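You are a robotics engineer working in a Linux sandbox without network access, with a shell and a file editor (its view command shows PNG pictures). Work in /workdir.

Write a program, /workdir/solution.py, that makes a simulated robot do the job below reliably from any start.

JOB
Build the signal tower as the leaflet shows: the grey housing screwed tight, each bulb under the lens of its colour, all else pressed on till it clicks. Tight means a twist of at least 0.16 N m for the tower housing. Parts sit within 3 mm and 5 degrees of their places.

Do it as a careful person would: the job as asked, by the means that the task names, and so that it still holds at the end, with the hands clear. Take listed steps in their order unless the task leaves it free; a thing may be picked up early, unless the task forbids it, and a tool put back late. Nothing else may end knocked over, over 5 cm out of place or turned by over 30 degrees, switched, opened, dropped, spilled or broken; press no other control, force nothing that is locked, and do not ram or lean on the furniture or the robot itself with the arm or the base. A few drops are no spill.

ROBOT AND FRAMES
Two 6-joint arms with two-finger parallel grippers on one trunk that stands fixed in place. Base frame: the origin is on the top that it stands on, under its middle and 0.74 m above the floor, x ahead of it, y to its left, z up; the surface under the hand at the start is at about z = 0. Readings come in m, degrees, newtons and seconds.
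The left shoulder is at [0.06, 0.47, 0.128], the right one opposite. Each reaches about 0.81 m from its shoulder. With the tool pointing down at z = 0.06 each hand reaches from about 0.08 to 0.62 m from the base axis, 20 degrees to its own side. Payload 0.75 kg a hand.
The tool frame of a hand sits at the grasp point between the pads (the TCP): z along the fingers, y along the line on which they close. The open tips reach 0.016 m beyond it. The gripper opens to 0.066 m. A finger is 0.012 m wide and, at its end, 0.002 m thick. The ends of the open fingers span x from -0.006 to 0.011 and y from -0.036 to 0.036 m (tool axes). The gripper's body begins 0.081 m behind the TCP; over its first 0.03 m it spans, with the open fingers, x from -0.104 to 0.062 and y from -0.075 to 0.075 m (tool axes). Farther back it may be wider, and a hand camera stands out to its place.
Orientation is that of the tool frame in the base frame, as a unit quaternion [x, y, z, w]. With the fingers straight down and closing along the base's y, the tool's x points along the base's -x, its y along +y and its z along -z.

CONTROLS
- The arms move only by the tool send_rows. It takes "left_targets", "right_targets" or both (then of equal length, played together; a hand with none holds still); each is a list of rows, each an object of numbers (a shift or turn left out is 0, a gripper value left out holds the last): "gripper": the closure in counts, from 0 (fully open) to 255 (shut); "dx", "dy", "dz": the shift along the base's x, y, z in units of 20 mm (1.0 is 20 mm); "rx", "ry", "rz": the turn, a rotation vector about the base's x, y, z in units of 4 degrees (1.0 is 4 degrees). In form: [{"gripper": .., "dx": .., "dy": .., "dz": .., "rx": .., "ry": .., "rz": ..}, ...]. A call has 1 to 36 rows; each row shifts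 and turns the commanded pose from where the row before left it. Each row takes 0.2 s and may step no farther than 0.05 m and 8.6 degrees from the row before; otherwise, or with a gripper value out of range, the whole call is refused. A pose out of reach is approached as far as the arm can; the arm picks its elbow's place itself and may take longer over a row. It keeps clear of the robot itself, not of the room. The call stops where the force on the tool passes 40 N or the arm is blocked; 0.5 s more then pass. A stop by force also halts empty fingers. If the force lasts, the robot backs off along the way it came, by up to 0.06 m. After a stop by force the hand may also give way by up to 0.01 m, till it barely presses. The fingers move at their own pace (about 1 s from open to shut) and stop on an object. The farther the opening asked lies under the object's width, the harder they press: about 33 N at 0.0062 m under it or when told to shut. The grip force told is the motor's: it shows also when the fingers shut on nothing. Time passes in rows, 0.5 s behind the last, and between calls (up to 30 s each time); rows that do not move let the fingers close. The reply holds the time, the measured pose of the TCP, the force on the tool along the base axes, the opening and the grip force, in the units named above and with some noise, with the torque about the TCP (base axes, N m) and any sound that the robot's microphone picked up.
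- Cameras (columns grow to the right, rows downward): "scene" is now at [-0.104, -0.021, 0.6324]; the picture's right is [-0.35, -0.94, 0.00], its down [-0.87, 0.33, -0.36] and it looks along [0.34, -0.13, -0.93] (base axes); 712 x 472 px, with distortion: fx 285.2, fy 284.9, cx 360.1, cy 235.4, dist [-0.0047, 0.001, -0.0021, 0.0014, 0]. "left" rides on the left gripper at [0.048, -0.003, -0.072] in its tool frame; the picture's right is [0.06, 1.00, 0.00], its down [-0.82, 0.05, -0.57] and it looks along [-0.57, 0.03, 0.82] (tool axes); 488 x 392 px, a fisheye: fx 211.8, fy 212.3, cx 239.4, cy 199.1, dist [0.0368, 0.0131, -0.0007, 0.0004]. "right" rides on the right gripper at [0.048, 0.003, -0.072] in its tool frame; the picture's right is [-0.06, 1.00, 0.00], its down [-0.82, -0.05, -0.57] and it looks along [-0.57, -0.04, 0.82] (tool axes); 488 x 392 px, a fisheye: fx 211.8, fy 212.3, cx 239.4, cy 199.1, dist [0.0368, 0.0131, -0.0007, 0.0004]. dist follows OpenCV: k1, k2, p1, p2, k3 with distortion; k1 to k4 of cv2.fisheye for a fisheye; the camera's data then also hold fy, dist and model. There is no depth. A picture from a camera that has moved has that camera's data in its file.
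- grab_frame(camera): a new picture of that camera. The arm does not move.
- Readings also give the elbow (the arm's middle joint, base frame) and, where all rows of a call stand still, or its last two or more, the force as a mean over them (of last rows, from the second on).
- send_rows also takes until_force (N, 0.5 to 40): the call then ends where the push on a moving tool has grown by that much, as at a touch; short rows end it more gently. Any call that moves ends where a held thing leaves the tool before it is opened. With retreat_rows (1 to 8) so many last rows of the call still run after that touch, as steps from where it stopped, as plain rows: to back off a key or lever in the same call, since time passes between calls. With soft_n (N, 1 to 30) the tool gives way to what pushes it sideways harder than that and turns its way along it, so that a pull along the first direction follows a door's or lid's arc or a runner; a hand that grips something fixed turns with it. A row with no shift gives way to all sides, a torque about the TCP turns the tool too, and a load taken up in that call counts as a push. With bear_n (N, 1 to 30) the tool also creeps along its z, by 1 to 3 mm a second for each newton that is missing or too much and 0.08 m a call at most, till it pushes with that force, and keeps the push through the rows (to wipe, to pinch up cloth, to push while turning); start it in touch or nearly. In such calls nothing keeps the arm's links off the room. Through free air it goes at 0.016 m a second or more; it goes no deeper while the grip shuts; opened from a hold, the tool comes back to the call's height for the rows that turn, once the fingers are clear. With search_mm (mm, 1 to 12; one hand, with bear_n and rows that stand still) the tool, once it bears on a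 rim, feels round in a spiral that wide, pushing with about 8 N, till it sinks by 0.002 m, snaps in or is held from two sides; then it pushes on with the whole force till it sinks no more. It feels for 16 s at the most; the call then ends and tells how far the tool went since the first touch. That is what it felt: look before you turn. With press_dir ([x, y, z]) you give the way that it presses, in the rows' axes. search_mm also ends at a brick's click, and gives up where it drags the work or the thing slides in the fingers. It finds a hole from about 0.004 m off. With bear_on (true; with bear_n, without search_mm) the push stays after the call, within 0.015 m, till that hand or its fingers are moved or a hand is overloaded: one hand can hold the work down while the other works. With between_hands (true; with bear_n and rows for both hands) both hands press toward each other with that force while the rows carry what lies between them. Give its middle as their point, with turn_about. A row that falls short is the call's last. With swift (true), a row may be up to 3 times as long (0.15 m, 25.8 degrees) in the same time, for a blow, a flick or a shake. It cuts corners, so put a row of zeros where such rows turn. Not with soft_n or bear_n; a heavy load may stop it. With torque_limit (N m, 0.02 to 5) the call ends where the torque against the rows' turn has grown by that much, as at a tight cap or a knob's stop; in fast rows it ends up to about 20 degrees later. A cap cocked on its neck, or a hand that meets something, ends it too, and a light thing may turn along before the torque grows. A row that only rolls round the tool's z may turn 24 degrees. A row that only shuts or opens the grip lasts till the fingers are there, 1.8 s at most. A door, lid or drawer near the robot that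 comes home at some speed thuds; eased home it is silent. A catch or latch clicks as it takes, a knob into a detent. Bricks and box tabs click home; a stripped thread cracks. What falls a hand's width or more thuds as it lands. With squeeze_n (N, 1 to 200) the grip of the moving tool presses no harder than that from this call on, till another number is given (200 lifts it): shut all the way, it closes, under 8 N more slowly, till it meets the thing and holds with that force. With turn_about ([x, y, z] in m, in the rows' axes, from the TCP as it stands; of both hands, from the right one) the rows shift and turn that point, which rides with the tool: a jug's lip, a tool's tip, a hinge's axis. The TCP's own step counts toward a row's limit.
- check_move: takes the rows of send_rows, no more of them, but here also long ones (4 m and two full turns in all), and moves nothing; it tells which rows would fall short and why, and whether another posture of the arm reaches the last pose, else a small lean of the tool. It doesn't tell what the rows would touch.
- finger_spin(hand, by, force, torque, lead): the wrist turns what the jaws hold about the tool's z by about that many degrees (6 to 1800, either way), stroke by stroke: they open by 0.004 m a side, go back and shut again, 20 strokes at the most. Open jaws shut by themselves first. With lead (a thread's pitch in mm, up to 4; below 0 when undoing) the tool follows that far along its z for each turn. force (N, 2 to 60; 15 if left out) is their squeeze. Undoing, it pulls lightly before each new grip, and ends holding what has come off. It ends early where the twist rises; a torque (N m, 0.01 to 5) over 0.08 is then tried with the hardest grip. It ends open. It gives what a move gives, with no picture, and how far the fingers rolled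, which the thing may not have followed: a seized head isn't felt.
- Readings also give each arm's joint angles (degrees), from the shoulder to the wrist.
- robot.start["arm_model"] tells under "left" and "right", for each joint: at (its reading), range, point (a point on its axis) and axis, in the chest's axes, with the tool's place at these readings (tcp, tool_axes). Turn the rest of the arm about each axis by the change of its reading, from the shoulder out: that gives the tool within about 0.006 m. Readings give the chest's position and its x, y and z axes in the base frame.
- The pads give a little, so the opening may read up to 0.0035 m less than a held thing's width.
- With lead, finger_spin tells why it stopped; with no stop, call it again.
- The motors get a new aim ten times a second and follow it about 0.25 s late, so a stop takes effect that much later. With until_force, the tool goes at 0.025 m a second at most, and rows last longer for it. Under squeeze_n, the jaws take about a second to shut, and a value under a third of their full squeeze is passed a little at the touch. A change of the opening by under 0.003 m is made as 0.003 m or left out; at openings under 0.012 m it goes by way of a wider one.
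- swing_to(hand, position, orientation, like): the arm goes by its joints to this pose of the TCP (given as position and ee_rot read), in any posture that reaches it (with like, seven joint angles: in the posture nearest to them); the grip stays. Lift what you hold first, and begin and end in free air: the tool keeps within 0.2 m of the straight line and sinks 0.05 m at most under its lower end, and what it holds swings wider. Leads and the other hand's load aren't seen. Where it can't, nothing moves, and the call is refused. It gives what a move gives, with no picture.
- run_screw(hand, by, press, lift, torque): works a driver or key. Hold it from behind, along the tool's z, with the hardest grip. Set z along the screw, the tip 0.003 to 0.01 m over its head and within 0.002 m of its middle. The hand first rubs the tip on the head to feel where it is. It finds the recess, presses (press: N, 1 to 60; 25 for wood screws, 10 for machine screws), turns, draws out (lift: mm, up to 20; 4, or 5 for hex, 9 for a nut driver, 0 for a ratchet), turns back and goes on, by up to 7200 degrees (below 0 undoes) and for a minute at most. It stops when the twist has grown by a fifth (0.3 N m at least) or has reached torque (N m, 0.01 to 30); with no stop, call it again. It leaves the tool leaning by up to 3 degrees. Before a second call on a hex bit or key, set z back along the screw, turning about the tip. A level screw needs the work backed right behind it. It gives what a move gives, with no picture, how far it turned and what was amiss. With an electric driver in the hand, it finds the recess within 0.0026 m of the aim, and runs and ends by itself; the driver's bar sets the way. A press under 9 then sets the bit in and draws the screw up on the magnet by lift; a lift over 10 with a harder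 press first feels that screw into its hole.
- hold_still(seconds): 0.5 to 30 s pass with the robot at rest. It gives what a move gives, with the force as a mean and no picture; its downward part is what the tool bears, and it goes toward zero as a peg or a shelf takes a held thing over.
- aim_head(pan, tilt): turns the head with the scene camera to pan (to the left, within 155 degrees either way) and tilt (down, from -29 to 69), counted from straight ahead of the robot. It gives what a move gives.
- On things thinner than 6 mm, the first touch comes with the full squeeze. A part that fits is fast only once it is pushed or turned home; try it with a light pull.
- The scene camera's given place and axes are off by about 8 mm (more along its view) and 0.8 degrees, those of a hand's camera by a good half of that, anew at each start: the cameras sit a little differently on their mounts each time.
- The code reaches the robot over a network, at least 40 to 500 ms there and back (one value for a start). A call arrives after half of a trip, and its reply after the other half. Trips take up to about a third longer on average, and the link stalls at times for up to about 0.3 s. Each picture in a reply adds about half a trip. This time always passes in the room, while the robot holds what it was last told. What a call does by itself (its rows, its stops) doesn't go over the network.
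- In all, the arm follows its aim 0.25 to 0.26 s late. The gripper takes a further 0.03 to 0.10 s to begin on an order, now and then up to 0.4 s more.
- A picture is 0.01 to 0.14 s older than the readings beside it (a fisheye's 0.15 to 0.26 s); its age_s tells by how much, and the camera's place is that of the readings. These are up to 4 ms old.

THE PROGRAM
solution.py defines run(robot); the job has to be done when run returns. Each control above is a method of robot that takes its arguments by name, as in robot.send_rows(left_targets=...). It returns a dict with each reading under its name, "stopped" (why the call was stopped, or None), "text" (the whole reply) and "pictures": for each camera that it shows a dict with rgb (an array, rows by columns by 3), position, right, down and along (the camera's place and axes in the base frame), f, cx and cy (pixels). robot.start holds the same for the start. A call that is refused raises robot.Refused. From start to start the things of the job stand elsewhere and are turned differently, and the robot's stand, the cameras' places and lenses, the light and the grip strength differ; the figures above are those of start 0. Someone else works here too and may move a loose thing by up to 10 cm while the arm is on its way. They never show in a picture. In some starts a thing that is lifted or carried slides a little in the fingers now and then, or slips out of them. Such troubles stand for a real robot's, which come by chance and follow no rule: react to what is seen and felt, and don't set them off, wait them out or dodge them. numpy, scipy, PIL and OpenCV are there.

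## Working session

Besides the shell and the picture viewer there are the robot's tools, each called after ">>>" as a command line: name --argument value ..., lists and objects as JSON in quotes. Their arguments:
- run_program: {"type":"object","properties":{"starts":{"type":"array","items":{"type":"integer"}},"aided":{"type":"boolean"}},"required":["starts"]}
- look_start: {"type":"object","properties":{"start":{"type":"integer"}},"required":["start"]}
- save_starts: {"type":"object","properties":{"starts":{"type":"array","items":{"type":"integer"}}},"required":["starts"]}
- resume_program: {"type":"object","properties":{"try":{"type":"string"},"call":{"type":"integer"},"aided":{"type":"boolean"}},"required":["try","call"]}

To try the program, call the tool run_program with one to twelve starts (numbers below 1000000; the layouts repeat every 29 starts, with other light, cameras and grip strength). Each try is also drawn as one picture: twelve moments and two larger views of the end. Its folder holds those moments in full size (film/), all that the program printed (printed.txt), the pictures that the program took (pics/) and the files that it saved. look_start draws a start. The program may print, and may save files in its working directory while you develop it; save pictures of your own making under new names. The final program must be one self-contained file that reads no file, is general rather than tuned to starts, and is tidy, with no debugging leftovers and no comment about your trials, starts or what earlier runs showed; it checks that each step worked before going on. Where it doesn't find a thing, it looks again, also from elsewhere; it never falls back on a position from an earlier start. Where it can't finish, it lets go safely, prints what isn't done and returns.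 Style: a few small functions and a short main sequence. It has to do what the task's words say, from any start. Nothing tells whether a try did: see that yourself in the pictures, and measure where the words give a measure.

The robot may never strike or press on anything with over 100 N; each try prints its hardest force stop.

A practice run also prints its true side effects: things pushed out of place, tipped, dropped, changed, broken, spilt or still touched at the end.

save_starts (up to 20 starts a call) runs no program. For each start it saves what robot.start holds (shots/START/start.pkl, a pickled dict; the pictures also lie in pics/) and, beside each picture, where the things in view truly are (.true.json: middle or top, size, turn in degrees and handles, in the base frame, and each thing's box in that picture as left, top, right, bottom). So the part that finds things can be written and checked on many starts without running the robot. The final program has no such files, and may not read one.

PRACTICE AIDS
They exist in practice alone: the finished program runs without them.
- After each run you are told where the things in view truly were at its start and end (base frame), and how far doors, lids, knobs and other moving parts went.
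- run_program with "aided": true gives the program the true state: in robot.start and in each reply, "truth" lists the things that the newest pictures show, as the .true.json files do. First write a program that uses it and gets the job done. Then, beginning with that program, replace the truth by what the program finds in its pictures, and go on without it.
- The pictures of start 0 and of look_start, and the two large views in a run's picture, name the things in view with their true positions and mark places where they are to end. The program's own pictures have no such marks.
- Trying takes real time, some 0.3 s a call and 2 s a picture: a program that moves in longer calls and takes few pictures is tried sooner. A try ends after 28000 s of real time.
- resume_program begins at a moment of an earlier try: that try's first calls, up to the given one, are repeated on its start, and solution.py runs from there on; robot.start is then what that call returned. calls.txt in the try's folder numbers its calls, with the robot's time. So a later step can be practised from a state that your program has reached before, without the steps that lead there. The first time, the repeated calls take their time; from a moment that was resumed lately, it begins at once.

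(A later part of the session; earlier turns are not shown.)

```bash
cd /workdir && cat src/i_job.py
```

```text
# ---------------------------------------------------------------- handling the parts

GRASP_SPREAD = [0.7 * MM, 0.3 * MM, 0.7 * MM, 0.7 * DEG, 0.8 * DEG, 0.7 * DEG]
# How far over its seat a part meets the rim of what it goes into.
RIMS = {"housing": 0.008, "bulb": 0.0065, "lens": 0.0045, "buzzer": 0.0045, "cover": 0.004}
OFFSETS = np.array([[0, 0, 0], [0, 0, 0], [1.3, 0, 0], [-0.7, 1.1, 0], [-0.7, -1.1, 0]]) * MM
PRESSES, FIRM_PRESSES = (8, 14, 20, 26, 32, 38), (8, 14, 20, 26, 44)
THREAD, PITCH = 0.007, 0.00175
SNUG, TIGHT = 0.25, 0.45


def spot(bench, arm, name, spread):
    """Looks at a loose part, which has to be about where it was, and the same way up."""
    world = bench.world
    from_above = spread > 0.002
    spread = flat_spread(spread, 30 * spread * (abs(world.pose(name).axis[2]) < 0.7))
    world.loosen(name, spread)
    seen = bench.look(arm)
    if from_above and bench.lost_at[name] and not is_bulb(name):
        score, pose = search(bench.view, name, turned_over(name, world.pose(name)), 12, world.parts(name))
        if score > max(0.6, seen.get(name, 0) + 0.08):
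            world.put(name, on_table(bench.view, name, pose), spread)
            raise Moved(f"the {name} is the other way round")
    if name not in seen:
        bench.lose(name)
        raise Moved(f"the {name} is not where it was")


def between_pads(held):
    """Closing jaws centre a part and square it to their faces."""
    axis = unit(held.axis * [1, 0, 1])
    return Pose(held.p * [1, 0, 1], turn(np.cross(held.axis, axis)) @ held.R)


def check_hold(bench, arm, name):
    """Sees how the part sits in the fingers now."""
    if not arm.holds(name) or name not in bench.look(arm):
        raise Trouble(f"the {name} is not in the fingers as it should be")


def fetch(bench, name, plan):
    arm, world = bench.arms[plan.hand], bench.world
    grasp = world.pose(name).inv @ plan.take
    bench.travel(arm, plan.take.moved(UP * HOVER), plan.opening)
    for height, spread, within in ((0.028, 0.005, 0.003), (0, 0.001, 0.001)):
        spot(bench, arm, name, spread)
        take = off_table(world.pose(name) @ grasp, arm.opening)
        if apart(arm.tool.p, take.p) > 0.015:
            raise Moved(f"the {name} is not where it was")
        arm.settle(take.moved(UP * height), within)
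    spot(bench, arm, name, 0.0003)
    held = between_pads(arm.tool.inv @ world.pose(name))
    arm.grip(0)
    bench.taken_from[name] = world.pose(name), take
    world.put(name, held, np.zeros(6), arm.hand)
    world.loosen(name, GRASP_SPREAD, GRIP)
    arm.rise(HOVER)
    check_hold(bench, arm, name)


def tool_for(bench, name, place, like):
    """The tool pose, turned about like another, that puts the held part at place."""
    held = bench.world.local(name)
    axis = like.R @ held.axis
    R = turn(unit(np.cross(axis, place.axis)) * np.arccos(min(1, axis @ place.axis))) @ like.R
    return Pose(place.p - R @ held.p, R)


def set_down(bench, arm, name, place, like):
    """Puts the held part on the table."""
    bench.travel(arm, like.moved(UP * HOVER))
    for height, within in ((0.012, 0.003), (0.001, 0.0015)):
        bench.look(arm)
        arm.settle(off_table(tool_for(bench, name, place, like), opening_for(name)).moved(UP * height), within)
    arm.grip(opening_for(name))
    bench.world.put(name, place, flat_spread(0.003, 0.1 * is_bulb(name)))
    arm.rise(HOVER)
    spot(bench, arm, name, 0.003)


def line_up(bench, name, plan, from_afar=True, offset=0.0):
    """Lowers the held part into its seat."""
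    def over_seat(shift):
        return tool_for(bench, name, bench.seat(name), plan.leave).moved(shift)

    arm, rim = bench.arms[plan.hand], UP * RIMS[kind_of(name)] + offset
    if from_afar:
        aside = look_shift(name, plan.leave.R, plan.slant)
        bench.travel(arm, over_seat(aside + UP * RUN_IN))
        arm.move(over_seat(aside))
        check_hold(bench, arm, name)
        arm.move(over_seat(UP * lift_over_seat(name)))
    arm.settle(arm.swung_up(over_seat(rim), 0.007), 0.003)
    check_hold(bench, arm, name)
    arm.settle(arm.swung_up(over_seat(rim), 0.007), 0.003)
    for _ in range(7):
        if not arm.nudge(bench.world.pose(name).p, bench.seat(name).p + rim):
            break
    arm.heard.clear()
    arm.press(0, bench.world.pose(name).p[2] - SEATS[name] - (THREAD - 0.0025) * (name == "housing"))


def snaps_in(bench, arm, name, attempt):
    """Presses the held part harder and harder, and eases off; gives whether it has snapped in."""
    for force in FIRM_PRESSES if attempt % 2 else PRESSES:
        on_rim = bench.world.pose(name).p[2] > SEATS[name] + RIMS[kind_of(name)] - 0.0005
        if "snap" in arm.heard or on_rim and force > PRESSES[1 + attempt // 2] or arm.press(force):
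            break
    arm.press(5)
    return "snap" in arm.heard


def press_home(bench, name, plan):
    """Presses the held part on and lets go; one that stays on the rim is tried a little aside."""
    arm = bench.arms[plan.hand]
    for attempt, offset in enumerate(OFFSETS):
        line_up(bench, name, plan, attempt == 0, offset)
        if snaps_in(bench, arm, name, attempt):
            break
        arm.rise(0.01)
    else:
        raise Trouble(f"the {name} does not snap in")
    home = arm.tool
    arm.grip(opening_for(name))
    for _ in range(2):
        if arm.popped:
            arm.settle(home, 0.0015)
            arm.grip(0)
            arm.heard.clear()
            snaps_in(bench, arm, name, 0)
            arm.grip(opening_for(name))


def twist_of(arm):
    return arm.reading("torque")[2]


def tighten(arm):
    """Turns on in small steps with the full grip; gives whether the housing came tight."""
    arm.grip(0)
    for _ in range(10):
        arm.roll(4 * DEG)
        if twist_of(arm) > TIGHT:
            return True
    return False


def regrip(arm, seated, roll, height):
    """Opens the hand and turns it back to a roll of the last joint, at a height over the seat."""
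    arm.roll(roll - arm.angles[5], [{"gripper": 0}])
    goal = angles_for(arm.hand, seated.moved(UP * height))
    arm.move(chain(arm.hand, np.r_[goal[:5], roll])[0])


def screw_on(bench, name, plan):
    """Runs the housing down its thread, stroke by stroke, and tightens it."""
    arm = bench.arms[plan.hand]
    line_up(bench, name, plan)
    held = bench.world.local(name)
    if np.hypot(*held.p[:2]) > 0.0035 or np.hypot(*held.axis[:2]) > 3 * DEG:
        raise Trouble("the housing has slid out of line with the hand")
    seated = bench.seat(name) @ grip_pose(name, 0).inv
    sector = screw_sector(arm.hand, seated, bench.posts(arm, *bench.tower))
    first, last = (arm.roll_limit(end[5]) for end in sector)
    if last - first < 40 * DEG:
        raise Trouble("there is no room to turn the housing")
    turns_made, tight = 0, False
    while not tight and turns_made < 1.5 * THREAD / PITCH:
        before = arm.angles[5]
        arm.grip(0, 14)
        snug = arm.roll(last - before, torque_limit=SNUG) or twist_of(arm) > SNUG
        turns_made += (arm.angles[5] - before) / (2 * np.pi)
        height = max(0, THREAD - PITCH * (turns_made + (last - first) / (2 * np.pi)))
        regrip(arm, seated, max(first, arm.angles[5] - 45 * DEG) if snug else first, height)
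        tight = snug and tighten(arm)
    if tight and turns_made > 0.5 * THREAD / PITCH:
        arm.grip(OPEN)
        return
    for _ in range(int((turns_made + 0.5) * 2 * np.pi / (last - first)) + 1):
        regrip(arm, seated, last, THREAD / 2)
        arm.grip(0)
        arm.roll(first - last)
    raise Trouble("the housing does not take the thread")


def sits_on_tower(bench, arm, name):
    """Looks whether the part is on top of the tower, from elsewhere too if need be."""
    bench.world.put_on_base(name, SEATS[name], [0.001, 0.001, 0.003, DEG, DEG, 0])
    for seen in itertools.chain([bench.look(arm)], bench.looks_from_hand(arm, bench.seat(name).p, 2)):
        if seen.get(name, 0) > 0.55:
            return True
    bench.lose(name)
    return False


def leave_on_tower(bench, arm, name):
    bench.world.forget(name)
    arm.rise(0.06)
    if not sits_on_tower(bench, arm, name) or bench.world.pose(name).p[2] > SEATS[name] + 0.005:
        raise Trouble(f"the {name} does not sit in its place")
    bench.tower.append(name)


def back_off(bench, arm):
    """After a mishap: lifts the hand clear, and puts what it still holds back where it came from."""
    over_tower = apart(arm.tool.p, bench.seat("cover").p) < 0.03
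    if any(map(arm.holds, bench.held_by(arm))):
        arm.grip(0)
    dropped = [name for name in bench.held_by(arm) if not arm.holds(name)]
    for name in dropped:
        bench.lose(name)
    if arm.tool.p[2] < 0.11 + SEATS.get(bench.tower[-1], 0) * over_tower:
        arm.rise(0.06, OPEN if dropped else None)
    for name in bench.held_by(arm):
        set_down(bench, arm, name, *bench.taken_from[name])
    if dropped and over_tower:
        sits_on_tower(bench, arm, dropped[0])


def prepare(bench, name, failed):
    """Frees the hands, makes sure of where things are, and plans the part's next move."""
    for arm in bench.arms.values():
        if bench.held_by(arm):
            back_off(bench, arm)
    if name not in bench.world.holder:
        bench.find_with_hands(bench.find_with_head([name]))
    bench.notice_moves()
    return bench.plan(name, failed)


def carry_out(bench, name, plan):
    """Moves a part to the tower, or to a better place on the table."""
    arm = bench.arms[plan.hand]
    fetch(bench, name, plan)
    if plan.stage:
        set_down(bench, arm, name, plan.stage, plan.leave)
    else:
        (screw_on if name == "housing" else press_home)(bench, name, plan)
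        leave_on_tower(bench, arm, name)


def add_part(bench, name):
    """Gets one part onto the tower, starting over after each mishap."""
    failed = Counter()
    for _ in range(12):
        plan = None
        try:
            plan = prepare(bench, name, failed)
            carry_out(bench, name, plan)
            failed.clear()
        except Trouble as trouble:
            print(f"Mishap: {trouble}.")
            if plan:
                failed[plan.hand, plan.slant] += 0.3 if isinstance(trouble, Moved) else 1
            for arm in bench.arms.values():
                with suppress(Trouble):
                    back_off(bench, arm)
        if name in bench.tower:
            return
    raise Trouble(f"the {name} could not be fitted")


def press_on_top(bench):
    """Bears down on the cover with shut fingertips, so that every catch under it is right home."""
    seat = bench.seat("cover")
    choices = [(option, arm) for arm in bench.arms.values()
               for option in options(arm.hand, "cover", seat, bench.posts(arm, *bench.tower), True).values()]
    option, arm = min(choices, key=lambda choice: choice[0].cost)
    tip = min(FINGER_TIP, key=lambda corner: option.tool.R[2] @ corner)
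    top = seat.p + UP * height_of("cover")
    tool = Pose(top - option.tool.R @ tip, option.tool.R)
    bench.travel(arm, tool.moved(UP * 0.05), 0)
    bench.look(arm)
    for _ in range(3):
        arm.settle(arm.swung_up(tool, 0.01), 0.002)
        arm.heard.clear()
        arm.press(0, (arm.tool @ tip)[2] - top[2])
        for force in PRESSES:
            if arm.press(force):
                break
        arm.rise(0.05)
        if not arm.popped:
            return
    raise Trouble("a catch of the tower does not stay shut")


def check_tower(bench):
    """With the hands clear, the lenses and the cover have to show in their places."""
    bench.park(*bench.arms.values())
    seen = bench.look_from_head()
    for name in ("green lens", "yellow lens", "red lens", "cover"):
        if name not in seen and not sits_on_tower(bench, bench.nearest_arm(name), name):
            raise Trouble(f"the {name} has left its place")


def clear_hands(bench):
    """Puts down whatever is still held, and parks the arms."""
    for arm in bench.arms.values():
        with suppress(Trouble, bench.robot.Refused):
            if bench.held_by(arm):
                back_off(bench, arm)
            bench.park(arm)


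def run(robot):
    bench = Bench(robot)
    try:
        bench.survey()
        for name in SEATS:
            add_part(bench, name)
        press_on_top(bench)
        check_tower(bench)
        print("The signal tower is built.")
    except (Trouble, robot.Refused) as trouble:
        missing = ", ".join(name for name in SEATS if name not in bench.tower)
        print(f"Not finished: {trouble}. Parts still to be fitted: {missing or 'none'}.")
    clear_hands(bench)
```

```bash
cd /workdir && cat src/b_vision.py
```

```text
# ---------------------------------------------------------------- pictures

# Outline of one finger as its camera sees it (tool axes, y from the pad): outer edge, tip, inner.
FINGER_EDGE = np.array([[17.2, 21.9, -31], [8, 0.6, 16.2], [-1.5, -0.1, 14.5],
                        [-26.7, 6.9, -54]]) * MM
FINGER_ROOT = np.array([[-30, 12, -75], [30, 45, -72], [34, 27, -42], [24, 26, -31]]) * MM

Edges = namedtuple("Edges", "points pixels normals contrast colours", defaults=(None, None))


def camera_pose(picture):
    axes = np.array([picture["right"], picture["down"], picture["along"]]).T
    return Pose(picture["position"], Rotation.from_matrix(axes).as_matrix())


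def finger_points(points, side, opening):
    return points * [1, side, 1] + [0, side * opening / 2, 0]


def tint(rgb):
    """A colour in terms that count its hue for more than its brightness."""
    grey = np.mean(rgb, axis=-1, keepdims=True)
    return np.concatenate([(rgb - grey) / (grey + 0.3), 0.3 * grey], axis=-1)


class View:
    """A picture, with colours relative to the table top, and the pose of its camera."""

    def __init__(self, camera, picture, pose):
        self.camera, self.pose = camera, pose
        self.focal = np.array([picture["f"], picture["fy"]])
        self.centre = np.array([picture["cx"], picture["cy"]])
        self.dist = np.array(picture["dist"], float)
        self.fisheye = picture["model"] == "fisheye"
        rgb = picture["rgb"].astype(np.float32)
        self.hidden = np.ones(rgb.shape[:2], np.uint8)
        self.hidden[4:-4, 4:-4] = 0
        if self.fisheye:
            rows, columns = np.indices(self.hidden.shape)
            self.hidden[np.hypot(columns - self.centre[0], rows - self.centre[1]) > 235] = 1
        self.margin = self.hidden.copy()
        image = rgb / self.table_colour(rgb)
        overexposed = np.clip((rgb - 236) / 12, 0, 1)
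        image += overexposed * (image.max(-1, keepdims=True) - image)
        self.image = cv2.GaussianBlur(image, (0, 0), 0.6)

    def table_colour(self, rgb):
        pixels = grid(np.arange(8, rgb.shape[1], 8.0), np.arange(8, rgb.shape[0], 8.0))
        spots = self.on_plane(pixels, 0)
        colours = self.sample(pixels[None], rgb)[0]
        good = (spots[:, 0] > -0.05) & (spots[:, 0] < 0.45) & (abs(spots[:, 1]) < 0.55)
        good &= self.shows(pixels) & (colours[:, 1] > 90)
        good &= np.ptp(colours, axis=1) < 0.3 * colours[:, 1]
        return np.median(colours[good] if good.sum() > 20 else colours, axis=0) + 1

    def project(self, points):
        x, y, z = np.moveaxis((points - self.pose.p) @ self.pose.R, -1, 0)
        k = self.dist
        if self.fisheye:
            r = np.hypot(x, y) + 1e-12
            angle = np.arctan2(r, z)
            gain = angle * np.polyval([k[3], k[2], k[1], k[0], 1], angle ** 2) / r
            return np.stack([x * gain, y * gain], -1) * self.focal + self.centre
        x, y = x / np.maximum(z, 0.01), y / np.maximum(z, 0.01)
        rr = x * x + y * y
        gain = np.polyval([k[4], k[1], k[0], 1], rr)
        u = x * gain + 2 * k[2] * x * y + k[3] * (rr + 2 * x * x)
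        v = y * gain + 2 * k[3] * x * y + k[2] * (rr + 2 * y * y)
        return np.stack([u, v], -1) * self.focal + self.centre

    def rays(self, pixels):
        flat = ((np.reshape(pixels, (-1, 1, 2)) - self.centre) / self.focal).astype(float)
        undistort = cv2.fisheye.undistortPoints if self.fisheye else cv2.undistortPoints
        flat = undistort(flat, np.eye(3), self.dist).reshape(-1, 2)
        return unit(np.c_[flat, np.ones(len(flat))]) @ self.pose.R.T

    def on_plane(self, pixels, height):
        rays = self.rays(pixels)
        return self.pose.p + rays * (self.pose.p[2] - height) / np.maximum(-rays[:, 2:], 1e-3)

    def sample(self, pixels, image=None):
        pixels = np.clip(pixels, -1000, 3000).astype(np.float32)
        return cv2.remap(self.image if image is None else image, pixels[..., 0], pixels[..., 1],
                         cv2.INTER_LINEAR, borderMode=cv2.BORDER_REPLICATE)

    def shows(self, pixels, held=False):
        return self.sample(pixels[None], self.margin if held else self.hidden)[0] == 0

    def hide_fingers(self, tool, opening):
        corners = np.vstack([FINGER_EDGE, FINGER_ROOT, FINGER_EDGE[:1]])
        ring = np.vstack([np.linspace(a, b, 8) for a, b in zip(corners, corners[1:])])
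        for side in (-1, 1):
            pixels = self.project(tool @ finger_points(ring, side, opening))
            polygon = [np.round(pixels).astype(np.int32)]
            cv2.fillPoly(self.hidden, polygon, 1)
            cv2.polylines(self.hidden, polygon, True, 1, 7)
        self.hidden[int(self.project(tool @ [-0.03, 0, -0.06])[1]):] = 1

    def hide_balls(self, centres, radii):
        sizes = 1.2 * radii * self.focal[0] / np.linalg.norm(centres - self.pose.p, axis=1)
        for pixel, size in zip(self.project(centres).clip(-9999, 9999), sizes):
            cv2.circle(self.hidden, pixel.astype(int).tolist(), int(size), 1, -1)

    @cached_property
    def nearest_colour(self):
        known = tint(np.float32(list(COLOURS.values())))
        return (tint(self.image) @ known.T - (known ** 2).sum(1) / 2).argmax(-1)

    def mask_of(self, *colours):
        """The pixels that are nearest to one of these colours."""
        mask = np.isin(self.nearest_colour, [list(COLOURS).index(c) for c in colours])
        return (mask & (self.hidden == 0)).astype(np.uint8)


def contour(solid, eye, spacing):
    """Points and tangents on the lines that may bound a solid as seen from eye."""
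    middle = np.array([solid.x, solid.y, solid.low], float)
    angles = np.linspace(0, 2 * np.pi, max(12, int(6.3 * solid.radius / spacing)), endpoint=False)
    sight = eye - middle
    if solid.low == solid.high:
        first = unit(np.cross(sight, [0.3, 0.5, 0.1]))
        out = np.c_[np.cos(angles), np.sin(angles)] @ [first, np.cross(unit(sight), first)]
        slant = solid.radius / np.linalg.norm(sight)
        points = middle + solid.radius * (out * np.sqrt(1 - slant ** 2) + unit(sight) * slant)
        return points, np.cross(unit(sight), out)
    out = np.c_[np.cos(angles), np.sin(angles), 0 * angles]
    length = solid.high - solid.low
    levels = [0, length] if length > 1 else [length]
    points = [middle + solid.radius * out + UP * level for level in levels]
    tangents = [np.cross(UP, out)] * len(levels)
    if length > 1 and np.hypot(*sight[:2]) > 1.05 * solid.radius:
        levels = np.linspace(0, length, int(length / spacing) + 3)[1:-1, None]
        for side in (-1, 1):
            a = bearing(sight) + side * np.arccos(solid.radius / np.hypot(*sight[:2]))
            points.append(middle + solid.radius * np.array([np.cos(a), np.sin(a), 0]) + UP * levels)
            tangents.append(UP + 0 * levels)
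    return np.vstack(points), np.vstack(tangents)


def depth_of_hit(solid, eye, rays):
    """How far each ray goes from eye till it meets the solid."""
    start = eye - [solid.x, solid.y, solid.low]
    ball = solid.low == solid.high
    axes = slice(0, 3 if ball else 2)
    a = (rays[:, axes] ** 2).sum(1) + 1e-12
    b = rays[:, axes] @ start[axes]
    square = b * b - a * (start[axes] @ start[axes] - solid.radius ** 2)
    enter, leave = (-b - np.sqrt(abs(square))) / a, (-b + np.sqrt(abs(square))) / a
    if not ball:
        ends = (np.array([[0], [solid.high - solid.low]]) - start[2]) / (rays[:, 2] + 1e-12)
        enter, leave = np.maximum(enter, ends.min(0)), np.minimum(leave, ends.max(0))
    return np.where((square > 0) & (enter < leave) & (enter > 0), enter, np.inf)


def in_line(eye, name, pose, other, where):
    """Whether the other part may hide this one, or show behind it."""
    def cone(thing, at):
        sight = middle_of(thing, at) - eye
        size = np.hypot(radius_of(thing), height_of(thing) / 2)
        return unit(sight), np.arcsin(min(1, size / np.linalg.norm(sight)))
    (a, width), (b, other_width) = cone(name, pose), cone(other, where)
    return a @ b > np.cos(width + other_width)


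def outline(view, name, pose, others=(), spacing=4, held=False):
    """The plain edges that a part should show among others (name, pose), and their share in view.

    A held part shows before the fingers, in any light: its edges have no expected contrast."""
    eye = view.pose.p
    pixel = np.linalg.norm(middle_of(name, pose) - eye) / view.focal[0]
    pieces = [contour(s, pose.inv @ eye / MM, spacing * pixel / MM) for s in SHAPES[name]]
    owner = np.repeat(np.arange(len(pieces)), [len(p) for p, _ in pieces])
    points = pose @ (np.vstack([p for p, _ in pieces]) * MM)
    across = unit(np.cross(np.vstack([t for _, t in pieces]) @ pose.R.T, points - eye))
    asides = np.array([0.3 * MM, -0.3 * MM, 1.9 * pixel, -1.9 * pixel])
    rays = unit((points + across * asides[:, None, None]).reshape(-1, 3) - eye)
    depths, colours = [], []
    for thing, where in [(name, pose), *(o for o in others if in_line(eye, name, pose, *o))]:
        for solid in SHAPES[thing]:
            depths.append(depth_of_hit(solid, where.inv @ eye / MM, rays @ where.R) * MM)
            colours.append(np.multiply(COLOURS[solid.colour], solid.light))
    depths = np.array(depths + [np.full(len(rays), 9.0)])
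    hit, depth = depths.argmin(0).reshape(4, -1), depths.min(0).reshape(4, -1)
    shades = np.array(colours + [(9, 9, 9) if held else COLOURS["table"]])[hit]
    flip, index = (hit[0] == owner).astype(int), np.arange(len(points))
    contrast = shades[1 - flip, index] - shades[flip, index]
    good = (hit[1 - flip, index] == owner) & (np.linalg.norm(contrast, axis=1) > 0.155)
    good &= depth[flip, index] > np.linalg.norm(points - eye, axis=1) - 4 * MM
    good &= (abs(shades[:2] - shades[2:]) < 0.2).all((0, 2))
    pixels = view.project(points)
    normals = unit(view.project(points + across * (1 - 2 * flip[:, None]) * 1e-4) - pixels)
    shown = good & view.shows(pixels, held)
    edges = Edges(*(a[shown] for a in (points, pixels, normals, contrast, shades[1 - flip, index])))
    return edges._replace(contrast=None) if held else edges, shown.sum() / (good.sum() + 1)


def finger_outline(view, tool, opening):
    points, outward = [], []
    for side in (-1, 1):
        corners = tool @ finger_points(FINGER_EDGE, side, opening)
        for k, shares in enumerate([np.linspace(0.1, 0.95, 14), [0.3, 0.5, 0.7],
                                    np.linspace(0.04, 0.6, 14)]):
            along = corners[k + 1] - corners[k]
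            points.append(corners[k] + np.outer(shares, along))
            outward.append(side * unit(np.cross(points[-1] - view.pose.p, along)))
    points, outward = np.vstack(points), np.vstack(outward)
    pixels = view.project(points)
    normals, black = unit(view.project(points + outward * 1e-4) - pixels), COLOURS["black"] + 0 * points
    return Edges(points, pixels, normals, black - COLOURS["table"], black)


def edge_strength(edges, inner, outer):
    """The change of colour (points by sets by 3) as a share of the expected one; hue counts most.

    A faint edge may show either way round, as the light falls."""
    if edges.contrast is None:
        return np.linalg.norm(inner - outer, axis=-1) / (inner + outer + 0.25).mean(-1) * 2.2
    weights = edges.contrast - 0.75 * edges.contrast.mean(1, keepdims=True)
    weights /= (weights * edges.contrast).sum(1, keepdims=True)
    strength = np.einsum("psc,pc->ps", inner - outer, weights)
    return np.where(np.linalg.norm(edges.contrast, axis=1, keepdims=True) < 0.25, abs(strength), strength)


def has_own_hue(edges, inner):
    """Whether a lens or bulb shows its own colour rather than one of the other two, for each set."""
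    signals = np.array([COLOURS[colour] for colour in SIGNALS])
    hues = unit(signals - signals.mean(1, keepdims=True))
    for k, signal in enumerate(signals):
        own = (edges.colours == signal).all(1)
        if own.sum() > 3:
            return (inner[own].mean(0) @ hues.T).argmax(1) == k
    return True


def match(view, edges, pixels, reach=1.5):
    """How well the picture shows the edges at each set of pixels (points by sets by 2), up to 1."""
    aside = edges.normals[:, None] * reach
    inner, outer = view.sample(pixels - aside), view.sample(pixels + aside)
    return np.clip(edge_strength(edges, inner, outer) / 0.5, -0.3, 1).mean(0) * has_own_hue(edges, inner)


def colour_match(view, edges):
    """The share of the edges that have about the right colour on their inner side."""
    seen = view.sample((edges.pixels - 2 * edges.normals)[None])[0]
    return np.mean(np.linalg.norm(tint(seen) - tint(edges.colours), axis=1) < 0.3)


def search(view, name, pose, span, others=(), scales=(1,), least_shown=0.35):
    """The best score and pose of a part within span pixels of where pose shows it."""
    steps = np.arange(-span, span + 0.1, 1.5 if view.fisheye else 1.0)
    shifts = grid(steps, steps)
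    best = (0.0, pose)
    sight = middle_of(name, pose) - view.pose.p
    for scale in scales:
        trial = pose.moved(sight * (scale - 1))
        edges, shown = outline(view, name, trial, others, 5 if view.fisheye else 2.5)
        if shown < least_shown or len(edges.points) < 10:
            continue
        scores = match(view, edges, edges.pixels[:, None] + shifts)
        if scores.max() > best[0]:
            ray = view.rays(view.project(view.pose.p + sight) + shifts[scores.argmax()])[0]
            best = (scores.max(), pose.moved(ray * np.linalg.norm(sight) * scale - sight))
    return best


def measure(view, edges, reach):
    """How far along its normal each edge really lies, in pixels, and how clear it is."""
    def peak(values, index):
        before, at, after = (values[np.arange(len(index)), index + k] for k in (-1, 0, 1))
        bend = np.minimum(before - 2 * at + after, -1e-9)
        return np.clip(0.25 * (before - after) / bend, -0.3, 0.3), at

    def profile(steps):
        return view.sample(edges.pixels[:, None] + edges.normals[:, None] * steps[..., None])

    steps = np.arange(-reach - 1.5, reach + 1.6, 0.5)
    colours = profile(steps[None])
    drop, steps = edge_strength(edges, colours[:, :-4], colours[:, 4:]), steps[2:-2]
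    inner = drop[:, 1:-1]
    merit = np.sqrt(np.clip(inner, 0, 1)) * np.exp(-0.5 * (steps[1:-1] / reach) ** 2)
    merit *= (inner >= drop[:, 2:]) & (inner > drop[:, :-2])
    index = merit.argmax(1) + 1
    rest, strength = peak(drop, index)
    offsets = steps[index] + rest
    clear = np.clip((strength - 0.08) / 0.2, 0, 1) * (merit.max(1) > 0)
    if reach <= 2:
        steps = np.arange(-2, 2.1, 0.5)
        colours = profile(offsets[:, None] + steps)
        change = np.linalg.norm(colours[:, 2:] - colours[:, :-2], axis=2)
        index = change[:, 1:-1].argmax(1) + 1
        offsets = offsets + steps[index + 1] + peak(change, index)[0]
    return offsets, clear


def sensitivity(view, edges):
    """Pixels that each edge moves along its normal for a shift and a turn about the origin."""
    slope = np.stack([((view.project(edges.points + e * 1e-5) - edges.pixels) * edges.normals).sum(1)
                      for e in np.eye(3)], 1) / 1e-5
    return np.c_[slope, np.cross(edges.points, slope)]
```

```bash
cd /workdir && cat src/d_map.py src/e_survey.py
```

```text
# ---------------------------------------------------------------- where everything is

def twists(pivot, R):
    """Turns a shift and a turn about pivot, given in the axes R, into those about the origin."""
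    return np.block([[R, np.cross(pivot, R.T).T], [np.zeros((3, 3)), R]])


def flat_spread(shift, rotation=0.0):
    return [shift, shift, 0, 0, 0, rotation]


def bloom_of(view, name):
    """By how many pixels blur, shade and rounded rims may widen or narrow all edges of a part."""
    return 0.7 if not view.fisheye else 0.5 if name == "cover" else 0.25


class Map:
    """One Kalman filter for the joints' errors, the cameras' mounts and the parts' poses.

    Each has a slot of six numbers. A held part's pose is kept in the frame of its tool."""

    JOINT_SPREAD = np.array([1.2, 1.2, 1.2, 3, 3, 3]) * DEG
    DRIFT_SPREAD = np.array([0.02, 0.025, 0.025, 0.04, 0.04, 0.04]) * DEG

    def __init__(self, start):
        kinds = ("", " foot", " joints", " drift", " flange")
        names = [*SHAPES, "scene", *(hand + kind for hand in SHOULDERS for kind in kinds)]
        self.slots = {name: slice(6 * k, 6 * k + 6) for k, name in enumerate(names)}
        self.state, self.cover = np.zeros(6 * len(names)), np.zeros((6 * len(names),) * 2)
        self.rest, self.holder, self.angles, self.looked_at = {}, {}, {}, {}
        self.reset("scene", [0.008, 0.008, 0.012] + [DEG] * 3, Pose())
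        for hand in SHOULDERS:
            tool = tool_reading(start, hand)
            self.angles[hand] = self.looked_at[hand] = angles_for(hand, tool)
            self.reset(hand, [0.005] * 3 + [0.005] * 3, tool.inv @ camera_pose(start["pictures"][hand]))
            self.reset(hand + " foot", [0.003] * 3 + [0.005, 0.005, 0], Pose(SHOULDERS[hand]))
            self.reset(hand + " flange", [0.0012] * 3 + [0] * 3, Pose())
            self.reset(hand + " joints", self.JOINT_SPREAD)
            self.reset(hand + " drift", self.DRIFT_SPREAD)

    def reset(self, name, spread, pose=None):
        slot = self.slots[name]
        self.state[slot] = self.cover[slot] = self.cover[:, slot] = 0
        self.rest[name] = pose
        self.loosen(name, spread)

    def loosen(self, name, spread, pivot=None):
        """Allows for shifts, and for turns about the thing's origin or about pivot."""
        moves = np.diag(spread)
        if pivot is not None:
            moves = twists(pivot - self.local(name).p, np.eye(3)) @ moves
        self.cover[self.slots[name], self.slots[name]] += moves @ moves.T

    def put(self, name, pose, spread, holder=None):
        self.reset(name, spread, pose)
        self.holder[name] = holder

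    def put_on_base(self, name, height, spread):
        """The part shares the base's place, and what is unsure about it."""
        self.put(name, Pose([*self.pose("base").p[:2], height]), np.zeros(6))
        own, base = (np.arange(2) + self.slots[n].start for n in (name, "base"))
        self.cover[own] = self.cover[base]
        self.cover[:, own] = self.cover[:, base]
        self.loosen(name, spread)

    def forget(self, name):
        self.holder.pop(name, None)

    def local(self, name):
        return self.rest[name].moved(*self.state[self.slots[name]].reshape(2, 3))

    def joint_error(self, hand):
        return self.state[self.slots[hand + " joints"]] + self.state[self.slots[hand + " drift"]]

    def foot(self, hand):
        return self.local(hand + " foot") @ Pose(-SHOULDERS[hand])

    def tool(self, hand):
        wrist = chain(hand, self.angles[hand] + self.joint_error(hand))[0]
        return self.foot(hand) @ wrist @ self.local(hand + " flange")

    def reading_for(self, hand, tool):
        """The joints' readings at which the tool truly has this pose."""
        wrist = self.foot(hand).inv @ tool @ self.local(hand + " flange").inv
        return angles_for(hand, wrist) - self.joint_error(hand)

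    def pose(self, name):
        return self.tool(self.holder[name]) @ self.local(name) if self.holder[name] else self.local(name)

    def parts(self, *but):
        return [(name, self.pose(name)) for name in self.holder if name not in but]

    def view(self, camera, picture, opening=OPEN):
        if camera == "scene":
            self.head = camera_pose(picture)
            view = View(camera, picture, self.camera_pose(camera))
            for hand, angles in self.angles.items():
                centres, radii = arm_balls(hand, angles)
                view.hide_balls(centres[0], radii)
            return view
        self.let_drift(camera)
        view = View(camera, picture, self.camera_pose(camera))
        view.hide_fingers(self.tool(camera), opening)
        return view

    def carrier(self, camera):
        return self.head if camera == "scene" else self.tool(camera)

    def camera_pose(self, camera):
        return self.carrier(camera) @ self.local(camera)

    def let_drift(self, hand):
        """What a picture told about the joints holds the less, the farther they have moved."""
        kept = np.exp(-0.05 - np.linalg.norm(self.angles[hand] - self.looked_at[hand]))
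        slot = self.slots[hand + " drift"]
        self.state[slot] *= kept
        self.cover[slot] *= kept
        self.cover[:, slot] *= kept
        self.loosen(hand + " drift", self.DRIFT_SPREAD * np.sqrt(1 - kept ** 2))
        self.looked_at[hand] = self.angles[hand]

    def slopes(self, camera, view, name, edges):
        """Pixels that the edges of a part, or of the fingers, move for each number of the state."""
        moves = sensitivity(view, edges)
        slopes = np.zeros((len(moves), len(self.state)))
        axes = self.carrier(camera).R
        slopes[:, self.slots[camera]] = -moves @ twists(view.pose.p, axes)
        rides = name == "fingers" or self.holder[name]
        if name != "fingers":
            slopes[:, self.slots[name]] = moves @ twists(self.pose(name).p, axes if rides else np.eye(3))
        if camera != "scene" and not rides:
            slopes[:, self.slots[camera + " foot"]] = -moves @ twists(SHOULDERS[camera], np.eye(3))
            slopes[:, self.slots[camera + " flange"]] = -moves @ twists(self.tool(camera).p, axes)
            by_joint = jacobian(camera, self.angles[camera] + self.joint_error(camera), np.zeros(3))
            for kind in (" joints", " drift"):
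                slopes[:, self.slots[camera + kind]] = -moves @ by_joint
        return slopes

    def correct(self, state, cover, slopes, offsets, weights):
        """Joins an earlier state with offsets measured from the present one."""
        weighted = slopes.T * weights
        self.cover = np.linalg.solve(np.eye(len(state)) + cover @ weighted @ slopes, cover)
        self.cover = (self.cover + self.cover.T) / 2
        self.state = state + self.cover @ weighted @ (offsets + slopes @ (self.state - state))

    def lock_on(self, camera, view, name):
        """Looks for a part as far as it may be off, and moves the state to what is found."""
        pose, others = self.pose(name), self.parts(name)
        middle = np.tile(middle_of(name, pose), (2, 1))
        pixels = view.project(middle)
        slopes = self.slopes(camera, view, name, Edges(middle, pixels, np.eye(2)))
        span = min(60, 3 * np.sqrt(np.diag(slopes @ self.cover @ slopes.T).max()) + 2)
        score, pose = search(view, name, pose, span, others, (0.93, 1, 1.07) if span > 15 else (1,))
        if span > 8 and score > 0.3:
            score, pose = search(view, name, pose, 4, others, (0.96, 1, 1.04))
        if score < 0.5:
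            return False
        offsets = view.project(middle_of(name, pose)) - pixels[0]
        self.correct(self.state, self.cover, slopes, offsets, np.full(2, 0.5))
        view.pose = self.camera_pose(camera)
        return True

    def edges_of(self, camera, view, name):
        if name == "fingers":
            return finger_outline(view, self.tool(camera), OPEN)
        if self.holder[name]:
            return outline(view, name, self.pose(name), spacing=3, held=True)[0]
        return outline(view, name, self.pose(name), self.parts(name), 4 if view.fisheye else 2)[0]

    def fit(self, camera, view, names, state, cover):
        """Fits the edges of the named things; gives how well each then matches."""
        trust = 25 if view.fisheye else 8
        for reach in (4, 3, 2, 2):
            slopes, offsets, weights, scores = [], [], [], {}
            for name in names:
                edges = self.edges_of(camera, view, name)
                if len(edges.points) < 5:
                    scores[name] = 0
                    continue
                offset, clear = measure(view, edges, reach)
                weight = trust * clear / (1 + (3 * offset / reach) ** 2) / max(15, len(offset))
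                rows = np.c_[self.slopes(camera, view, name, edges), offset]
                if name != "fingers":
                    share = 1 - (1 + bloom_of(view, name) ** 2 * weight.sum()) ** -0.5
                    rows -= share * weight @ rows / (weight.sum() + 1e-9)
                slopes.append(rows[:, :-1])
                offsets.append(rows[:, -1])
                weights.append(weight)
                scores[name] = match(view, edges, edges.pixels[:, None])[0]
            if slopes:
                self.correct(state, cover, np.vstack(slopes), np.hstack(offsets), np.hstack(weights))
                view.pose = self.camera_pose(camera)
        return scores

    def observe(self, camera, view, fingers=False):
        """Learns from a picture; gives the names of the things that it shows where expected."""
        def rank(name):
            return "lens" not in name, np.linalg.norm(self.pose(name).p - view.pose.p)

        state, cover = self.state.copy(), self.cover.copy()
        names = [name for name in sorted(self.holder, key=rank)
                 if self.holder[name] in (None, camera) and (camera == "scene" or rank(name)[1] < 0.42)]
        names = [name for name in names if self.holder[name] or self.lock_on(camera, view, name)]
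        names += ["fingers"] * fingers
        while names:
            scores = self.fit(camera, view, names, state, cover)
            if min(scores.values()) >= 0.5:
                return scores
            names.remove(min(scores, key=scores.get))
        self.state, self.cover = state, cover
        view.pose = self.camera_pose(camera)
        return {}

    def follow_slip(self, view, name):
        """Looks whether a held part has slid or swung between the pads, and goes along with it.

        Of poses that match alike, the one with the least change wins; a slide is mostly downward."""
        tool, held = self.tool(self.holder[name]), self.local(name)
        sight, up = unit((GRIP - tool.inv @ view.pose.p) * [1, 0, 1]), unit(tool.R[2] * [1, 0, 1])
        shifts = grid(np.arange(-40, 41) / 2, np.arange(-14, 15) * 1.5) @ [np.cross(sight, [0, 1, 0]), sight] * MM
        shifts = shifts[(abs(shifts @ up + 0.005) < 0.015) & (abs(np.cross(shifts, up)[:, 1]) < 0.008)]
        unlikely = 0.9 * np.sqrt(abs(shifts @ up)) + 25 * abs(np.cross(shifts, up)[:, 1])
        best = -np.inf, 0, held
        for swing in np.arange(-24, 24.1, 3) * DEG:
            trial = Pose(GRIP, turn([0, swing, 0])) @ held.moved(-GRIP)
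            edges = outline(view, name, tool @ trial, held=True)[0]
            if len(edges.points) > 10:
                pixels = view.project(edges.points[:, None] + shifts @ tool.R.T)
                scores = np.max([match(view, edges, pixels + wider * edges.normals[:, None], 1.2)
                                 for wider in np.array([-1.5, 0, 1.5]) * bloom_of(view, name)], 0)
                scores -= unlikely + 0.25 * np.sqrt(abs(swing)) + 0.16 * abs(swing)
                k = scores.argmax()
                slip = np.hypot(np.linalg.norm(shifts[k]), 0.02 * swing)
                best = max(best, (scores[k], slip, trial.moved(shifts[k])), key=lambda found: found[0])
        _, slip, pose = best
        self.rest[name], self.state[self.slots[name]] = pose, 0
        self.loosen(name, np.array([1, 0, 1, 0, 25, 0]) * (0.3 * MM + 0.6 * min(slip, 0.004)), GRIP)

    def find_mount(self, hand, picture):
        """Finds where the camera really sits, from the open fingers in its picture."""
        state, cover = self.state.copy(), self.cover.copy()
        view, tool = View(hand, picture, self.camera_pose(hand)), self.tool(hand)
        edges = finger_outline(view, tool, OPEN)
        shifts = grid(*[np.arange(-16, 16.1, 1.6) * MM] * 3)
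        scores = match(view, edges, view.project(edges.points[:, None] - shifts @ tool.R.T), 2.5)
        self.state[self.slots[hand]][:3] += shifts[scores.argmax()]
        view.pose = self.camera_pose(hand)
        return self.fit(hand, view, ["fingers"], state, cover)["fingers"]


# ---------------------------------------------------------------- finding things

Leaflet = namedtuple("Leaflet", "middle along back half_width")
KEY_COLOURS = {"base": ("black", "grey"), "housing": ("black", "grey"), "buzzer": ("black", "grey"),
               "cover": ("white", "ivory"), "yellow bulb": ("yellow", "brass", "wood")}
# The least and the greatest width of such a patch, and twice its distance from the part's middle.
PATCH_SIZES = {"base": (0.004, 0.016, 0.05), "bulb": (0.004, 0.026, 0.008), "lens": (0.005, 0.075, 0.04)}


def largest_patch(mask, closing):
    mask = cv2.morphologyEx(mask, cv2.MORPH_CLOSE, np.ones((closing, closing), np.uint8))
    count, labels, stats, _ = cv2.connectedComponentsWithStats(mask)
    return labels == 1 + stats[1:, cv2.CC_STAT_AREA].argmax() if count > 1 else mask > 0


def find_leaflet(view):
    """The line on which the leaflet's lower edge stands, or None."""
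    rows, columns = np.indices(view.hidden.shape)
    coarse = view.on_plane(np.c_[columns[::4, ::4].ravel(), rows[::4, ::4].ravel()], 0)
    ahead = ((coarse[:, 0] > 0.25) & (abs(coarse[:, 1]) < 0.8)).reshape(rows[::4, ::4].shape)
    patch = largest_patch(view.mask_of("white", "ivory") * ahead[rows // 4, columns // 4], 3)
    if patch.sum() < 1500:
        return None
    used = np.flatnonzero(patch.any(0))
    foot = view.on_plane(np.c_[used, (rows * patch).max(0)[used]], 0)[:, :2]
    best = np.zeros(1, bool), None
    for angle in np.arange(-40, 40.1) * DEG:
        back = np.array([np.cos(angle), np.sin(angle)])
        near = abs((foot @ back)[:, None] - foot @ back) < 0.005
        best = max(best, (near[near.sum(1).argmax()], back), key=lambda b: b[0].sum())
    foot, back = foot[best[0]], best[1]
    along = np.array([-back[1], back[0]])
    ends = (foot @ along).min(), (foot @ along).max()
    middle = back * np.median(foot @ back) + along * np.mean(ends)
    return Leaflet(middle, along, back, 0.21 + max(0, 0.42 - np.ptp(ends)) / 2)


def leaflet_posts(leaflet):
    sideways = np.linspace(-1, 1, 13) * (leaflet.half_width - 0.02)
    return [[*(leaflet.middle + leaflet.along * s + leaflet.back * (0.035 + 0.5 * z)), 0.04, 0, z + 0.055]
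            for s in sideways for z in np.arange(5) * 0.055]


def find_block(view):
    """Posts that fill the wooden block, and whether it shows in full."""
    mask = cv2.morphologyEx(view.mask_of("wood"), cv2.MORPH_OPEN, np.ones((3, 3), np.uint8))
    if len(rows):
        spots = view.on_plane(np.c_[columns, rows], 0.016)
        mask[rows, columns] = (spots[:, 0] < 0.6) & (abs(spots[:, 1]) < 0.6)
    rows, columns = np.nonzero(largest_patch(mask, 5))
    if len(rows) < 150:
        return [], False
    spots = view.on_plane(np.c_[columns, rows], 0.016)[:, :2]
    spreads, axes = np.linalg.eigh(np.cov(spots.T))
    places = spots.mean(0) + grid([-0.01, 0.01], np.linspace(-0.06, 0.06, 11)) @ axes.T
    return [[*place, 0.0115, 0, 0.017] for place in places], spreads[1] > 0.039 ** 2


def robot_posts():
    """The mast, which leans back, and the arms' feet."""
    posts = [[0, 0, 0.048, 0, 0.06], [0, 0, 0.032, 0, 0.104]]
    posts += [[-0.3 * (z - 0.07), 0, 0.012 + 0.05 * z, z, z + 0.03] for z in np.arange(0.1, 0.65, 0.03)]
    for x, y, _ in SHOULDERS.values():
        posts += [[x, y, 0.108, 0, 0.02], [x, y, 0.085, 0, 0.17], [x - 0.13, y, 0.07, 0, 0.08]]
    return posts


def rest_poses(name, spot, fallen):
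    """How a part may rest over a spot on the table."""
    if name == "base":
        return [standing(spot).moved(0, UP * a) for a in np.arange(0, 120, 20) * DEG]
    sides = [lying(name, spot, a) for a in np.arange(0, 360, 24) * DEG]
    if is_bulb(name):
        return sides
    return [standing(spot)] + ([turned_over(name, standing(spot))] + sides) * bool(fallen)


def likely_pixels(view, name, tile):
    """A grid over and around the patches that have the part's colour and about its size."""
    def square(width, more=0):
        return np.ones((max(1, int(width * view.focal[0] / view.pose.p[2])) + more,) * 2, np.uint8)

    least, most, around = PATCH_SIZES.get(kind_of(name), (0.008, 0.075, 0.02))
    mask = view.mask_of(*KEY_COLOURS.get(name, name.split()[:1]))
    mask = mask - cv2.morphologyEx(mask, cv2.MORPH_OPEN, square(most))
    mask = cv2.dilate(cv2.morphologyEx(mask, cv2.MORPH_OPEN, square(least)), square(around, tile))
    pixels = grid(np.arange(0, mask.shape[1], tile), np.arange(0, mask.shape[0], tile))
    return pixels[mask[pixels[:, 1], pixels[:, 0]] > 0]


def oddness(name, pose, lost_at):
    """What speaks against a find: fallen over, far from where it was lost, or sought there in vain."""
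    gaps = [middle_of(name, pose) - middle_of(name, lost) for lost in lost_at]
    in_vain = sum(np.linalg.norm(gap) < 0.012 and pose.axis @ lost.axis > 0.7 for gap, lost in zip(gaps, lost_at))
    far = min((np.hypot(*gap[:2]) for gap in gaps), default=0) > 0.13
    return 0.08 * (pose.axis[2] < 0.7 and not is_bulb(name)) + 0.05 * far + 0.08 * min(in_vain, 3)


def hunt(view, name, others, leaflet, lost_at=(), around=None):
    """The best score and pose of a part on the table, anywhere in the view or around a place."""
    def is_free(places, margin):
        free = (places[:, 0] > -0.2) & (places[:, 0] < 0.68) & (abs(places[:, 1]) < 0.7)
        free &= apart(places.T, view.pose.p) < (0.3 if view.fisheye else 1)
        if around is not None:
            free &= apart(places.T, around) < 0.14
        if leaflet:
            offset = places[:, :2] - leaflet.middle
            free &= (offset @ leaflet.back < 0) | (abs(offset @ leaflet.along) > leaflet.half_width + 0.15)
        for other, where in others:
            free &= apart(places.T, middle_of(other, where)) > radius_of(other) + margin
        for x, y, radius, low, _ in robot_posts():
            free &= (apart(places.T, (x, y)) > radius) | (low > 0)
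        return free

    tile = 10 if is_bulb(name) else 20
    pixels = likely_pixels(view, name, tile)
    if not len(pixels):
        return 0, None
    spots = view.on_plane(pixels, 0.008 if name == "base" else min(height_of(name) / 2, radius_of(name)))
    trials = [search(view, name, pose, tile / 2 + 1, least_shown=0.5)
              for spot in spots[is_free(spots, 0)] for pose in rest_poses(name, spot, len(lost_at))]
    best = 0, None
    for _, pose in sorted(trials, key=lambda trial: oddness(name, trial[1], lost_at) - trial[0])[:12]:
        score, pose = search(view, name, on_table(view, name, pose), 2, others, least_shown=0.7)
        pose = on_table(view, name, pose)
        if score > best[0] and is_free(middle_of(name, pose)[None], radius_of(name) / 2)[0]:
            score *= min(1, colour_match(view, outline(view, name, pose, others)[0]) / 0.7)
            best = max(best, (score - oddness(name, pose, lost_at), pose), key=lambda trial: trial[0])
    return best


def on_table(view, name, pose):
    """Slides a part along the line of sight till it rests on the table."""
    middle = middle_of(name, pose)
    height = height_of(name) / 2 if abs(pose.axis[2]) > 0.7 else radius_of(name)
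    return pose.moved(view.on_plane(view.project(middle), height)[0] - middle)
```

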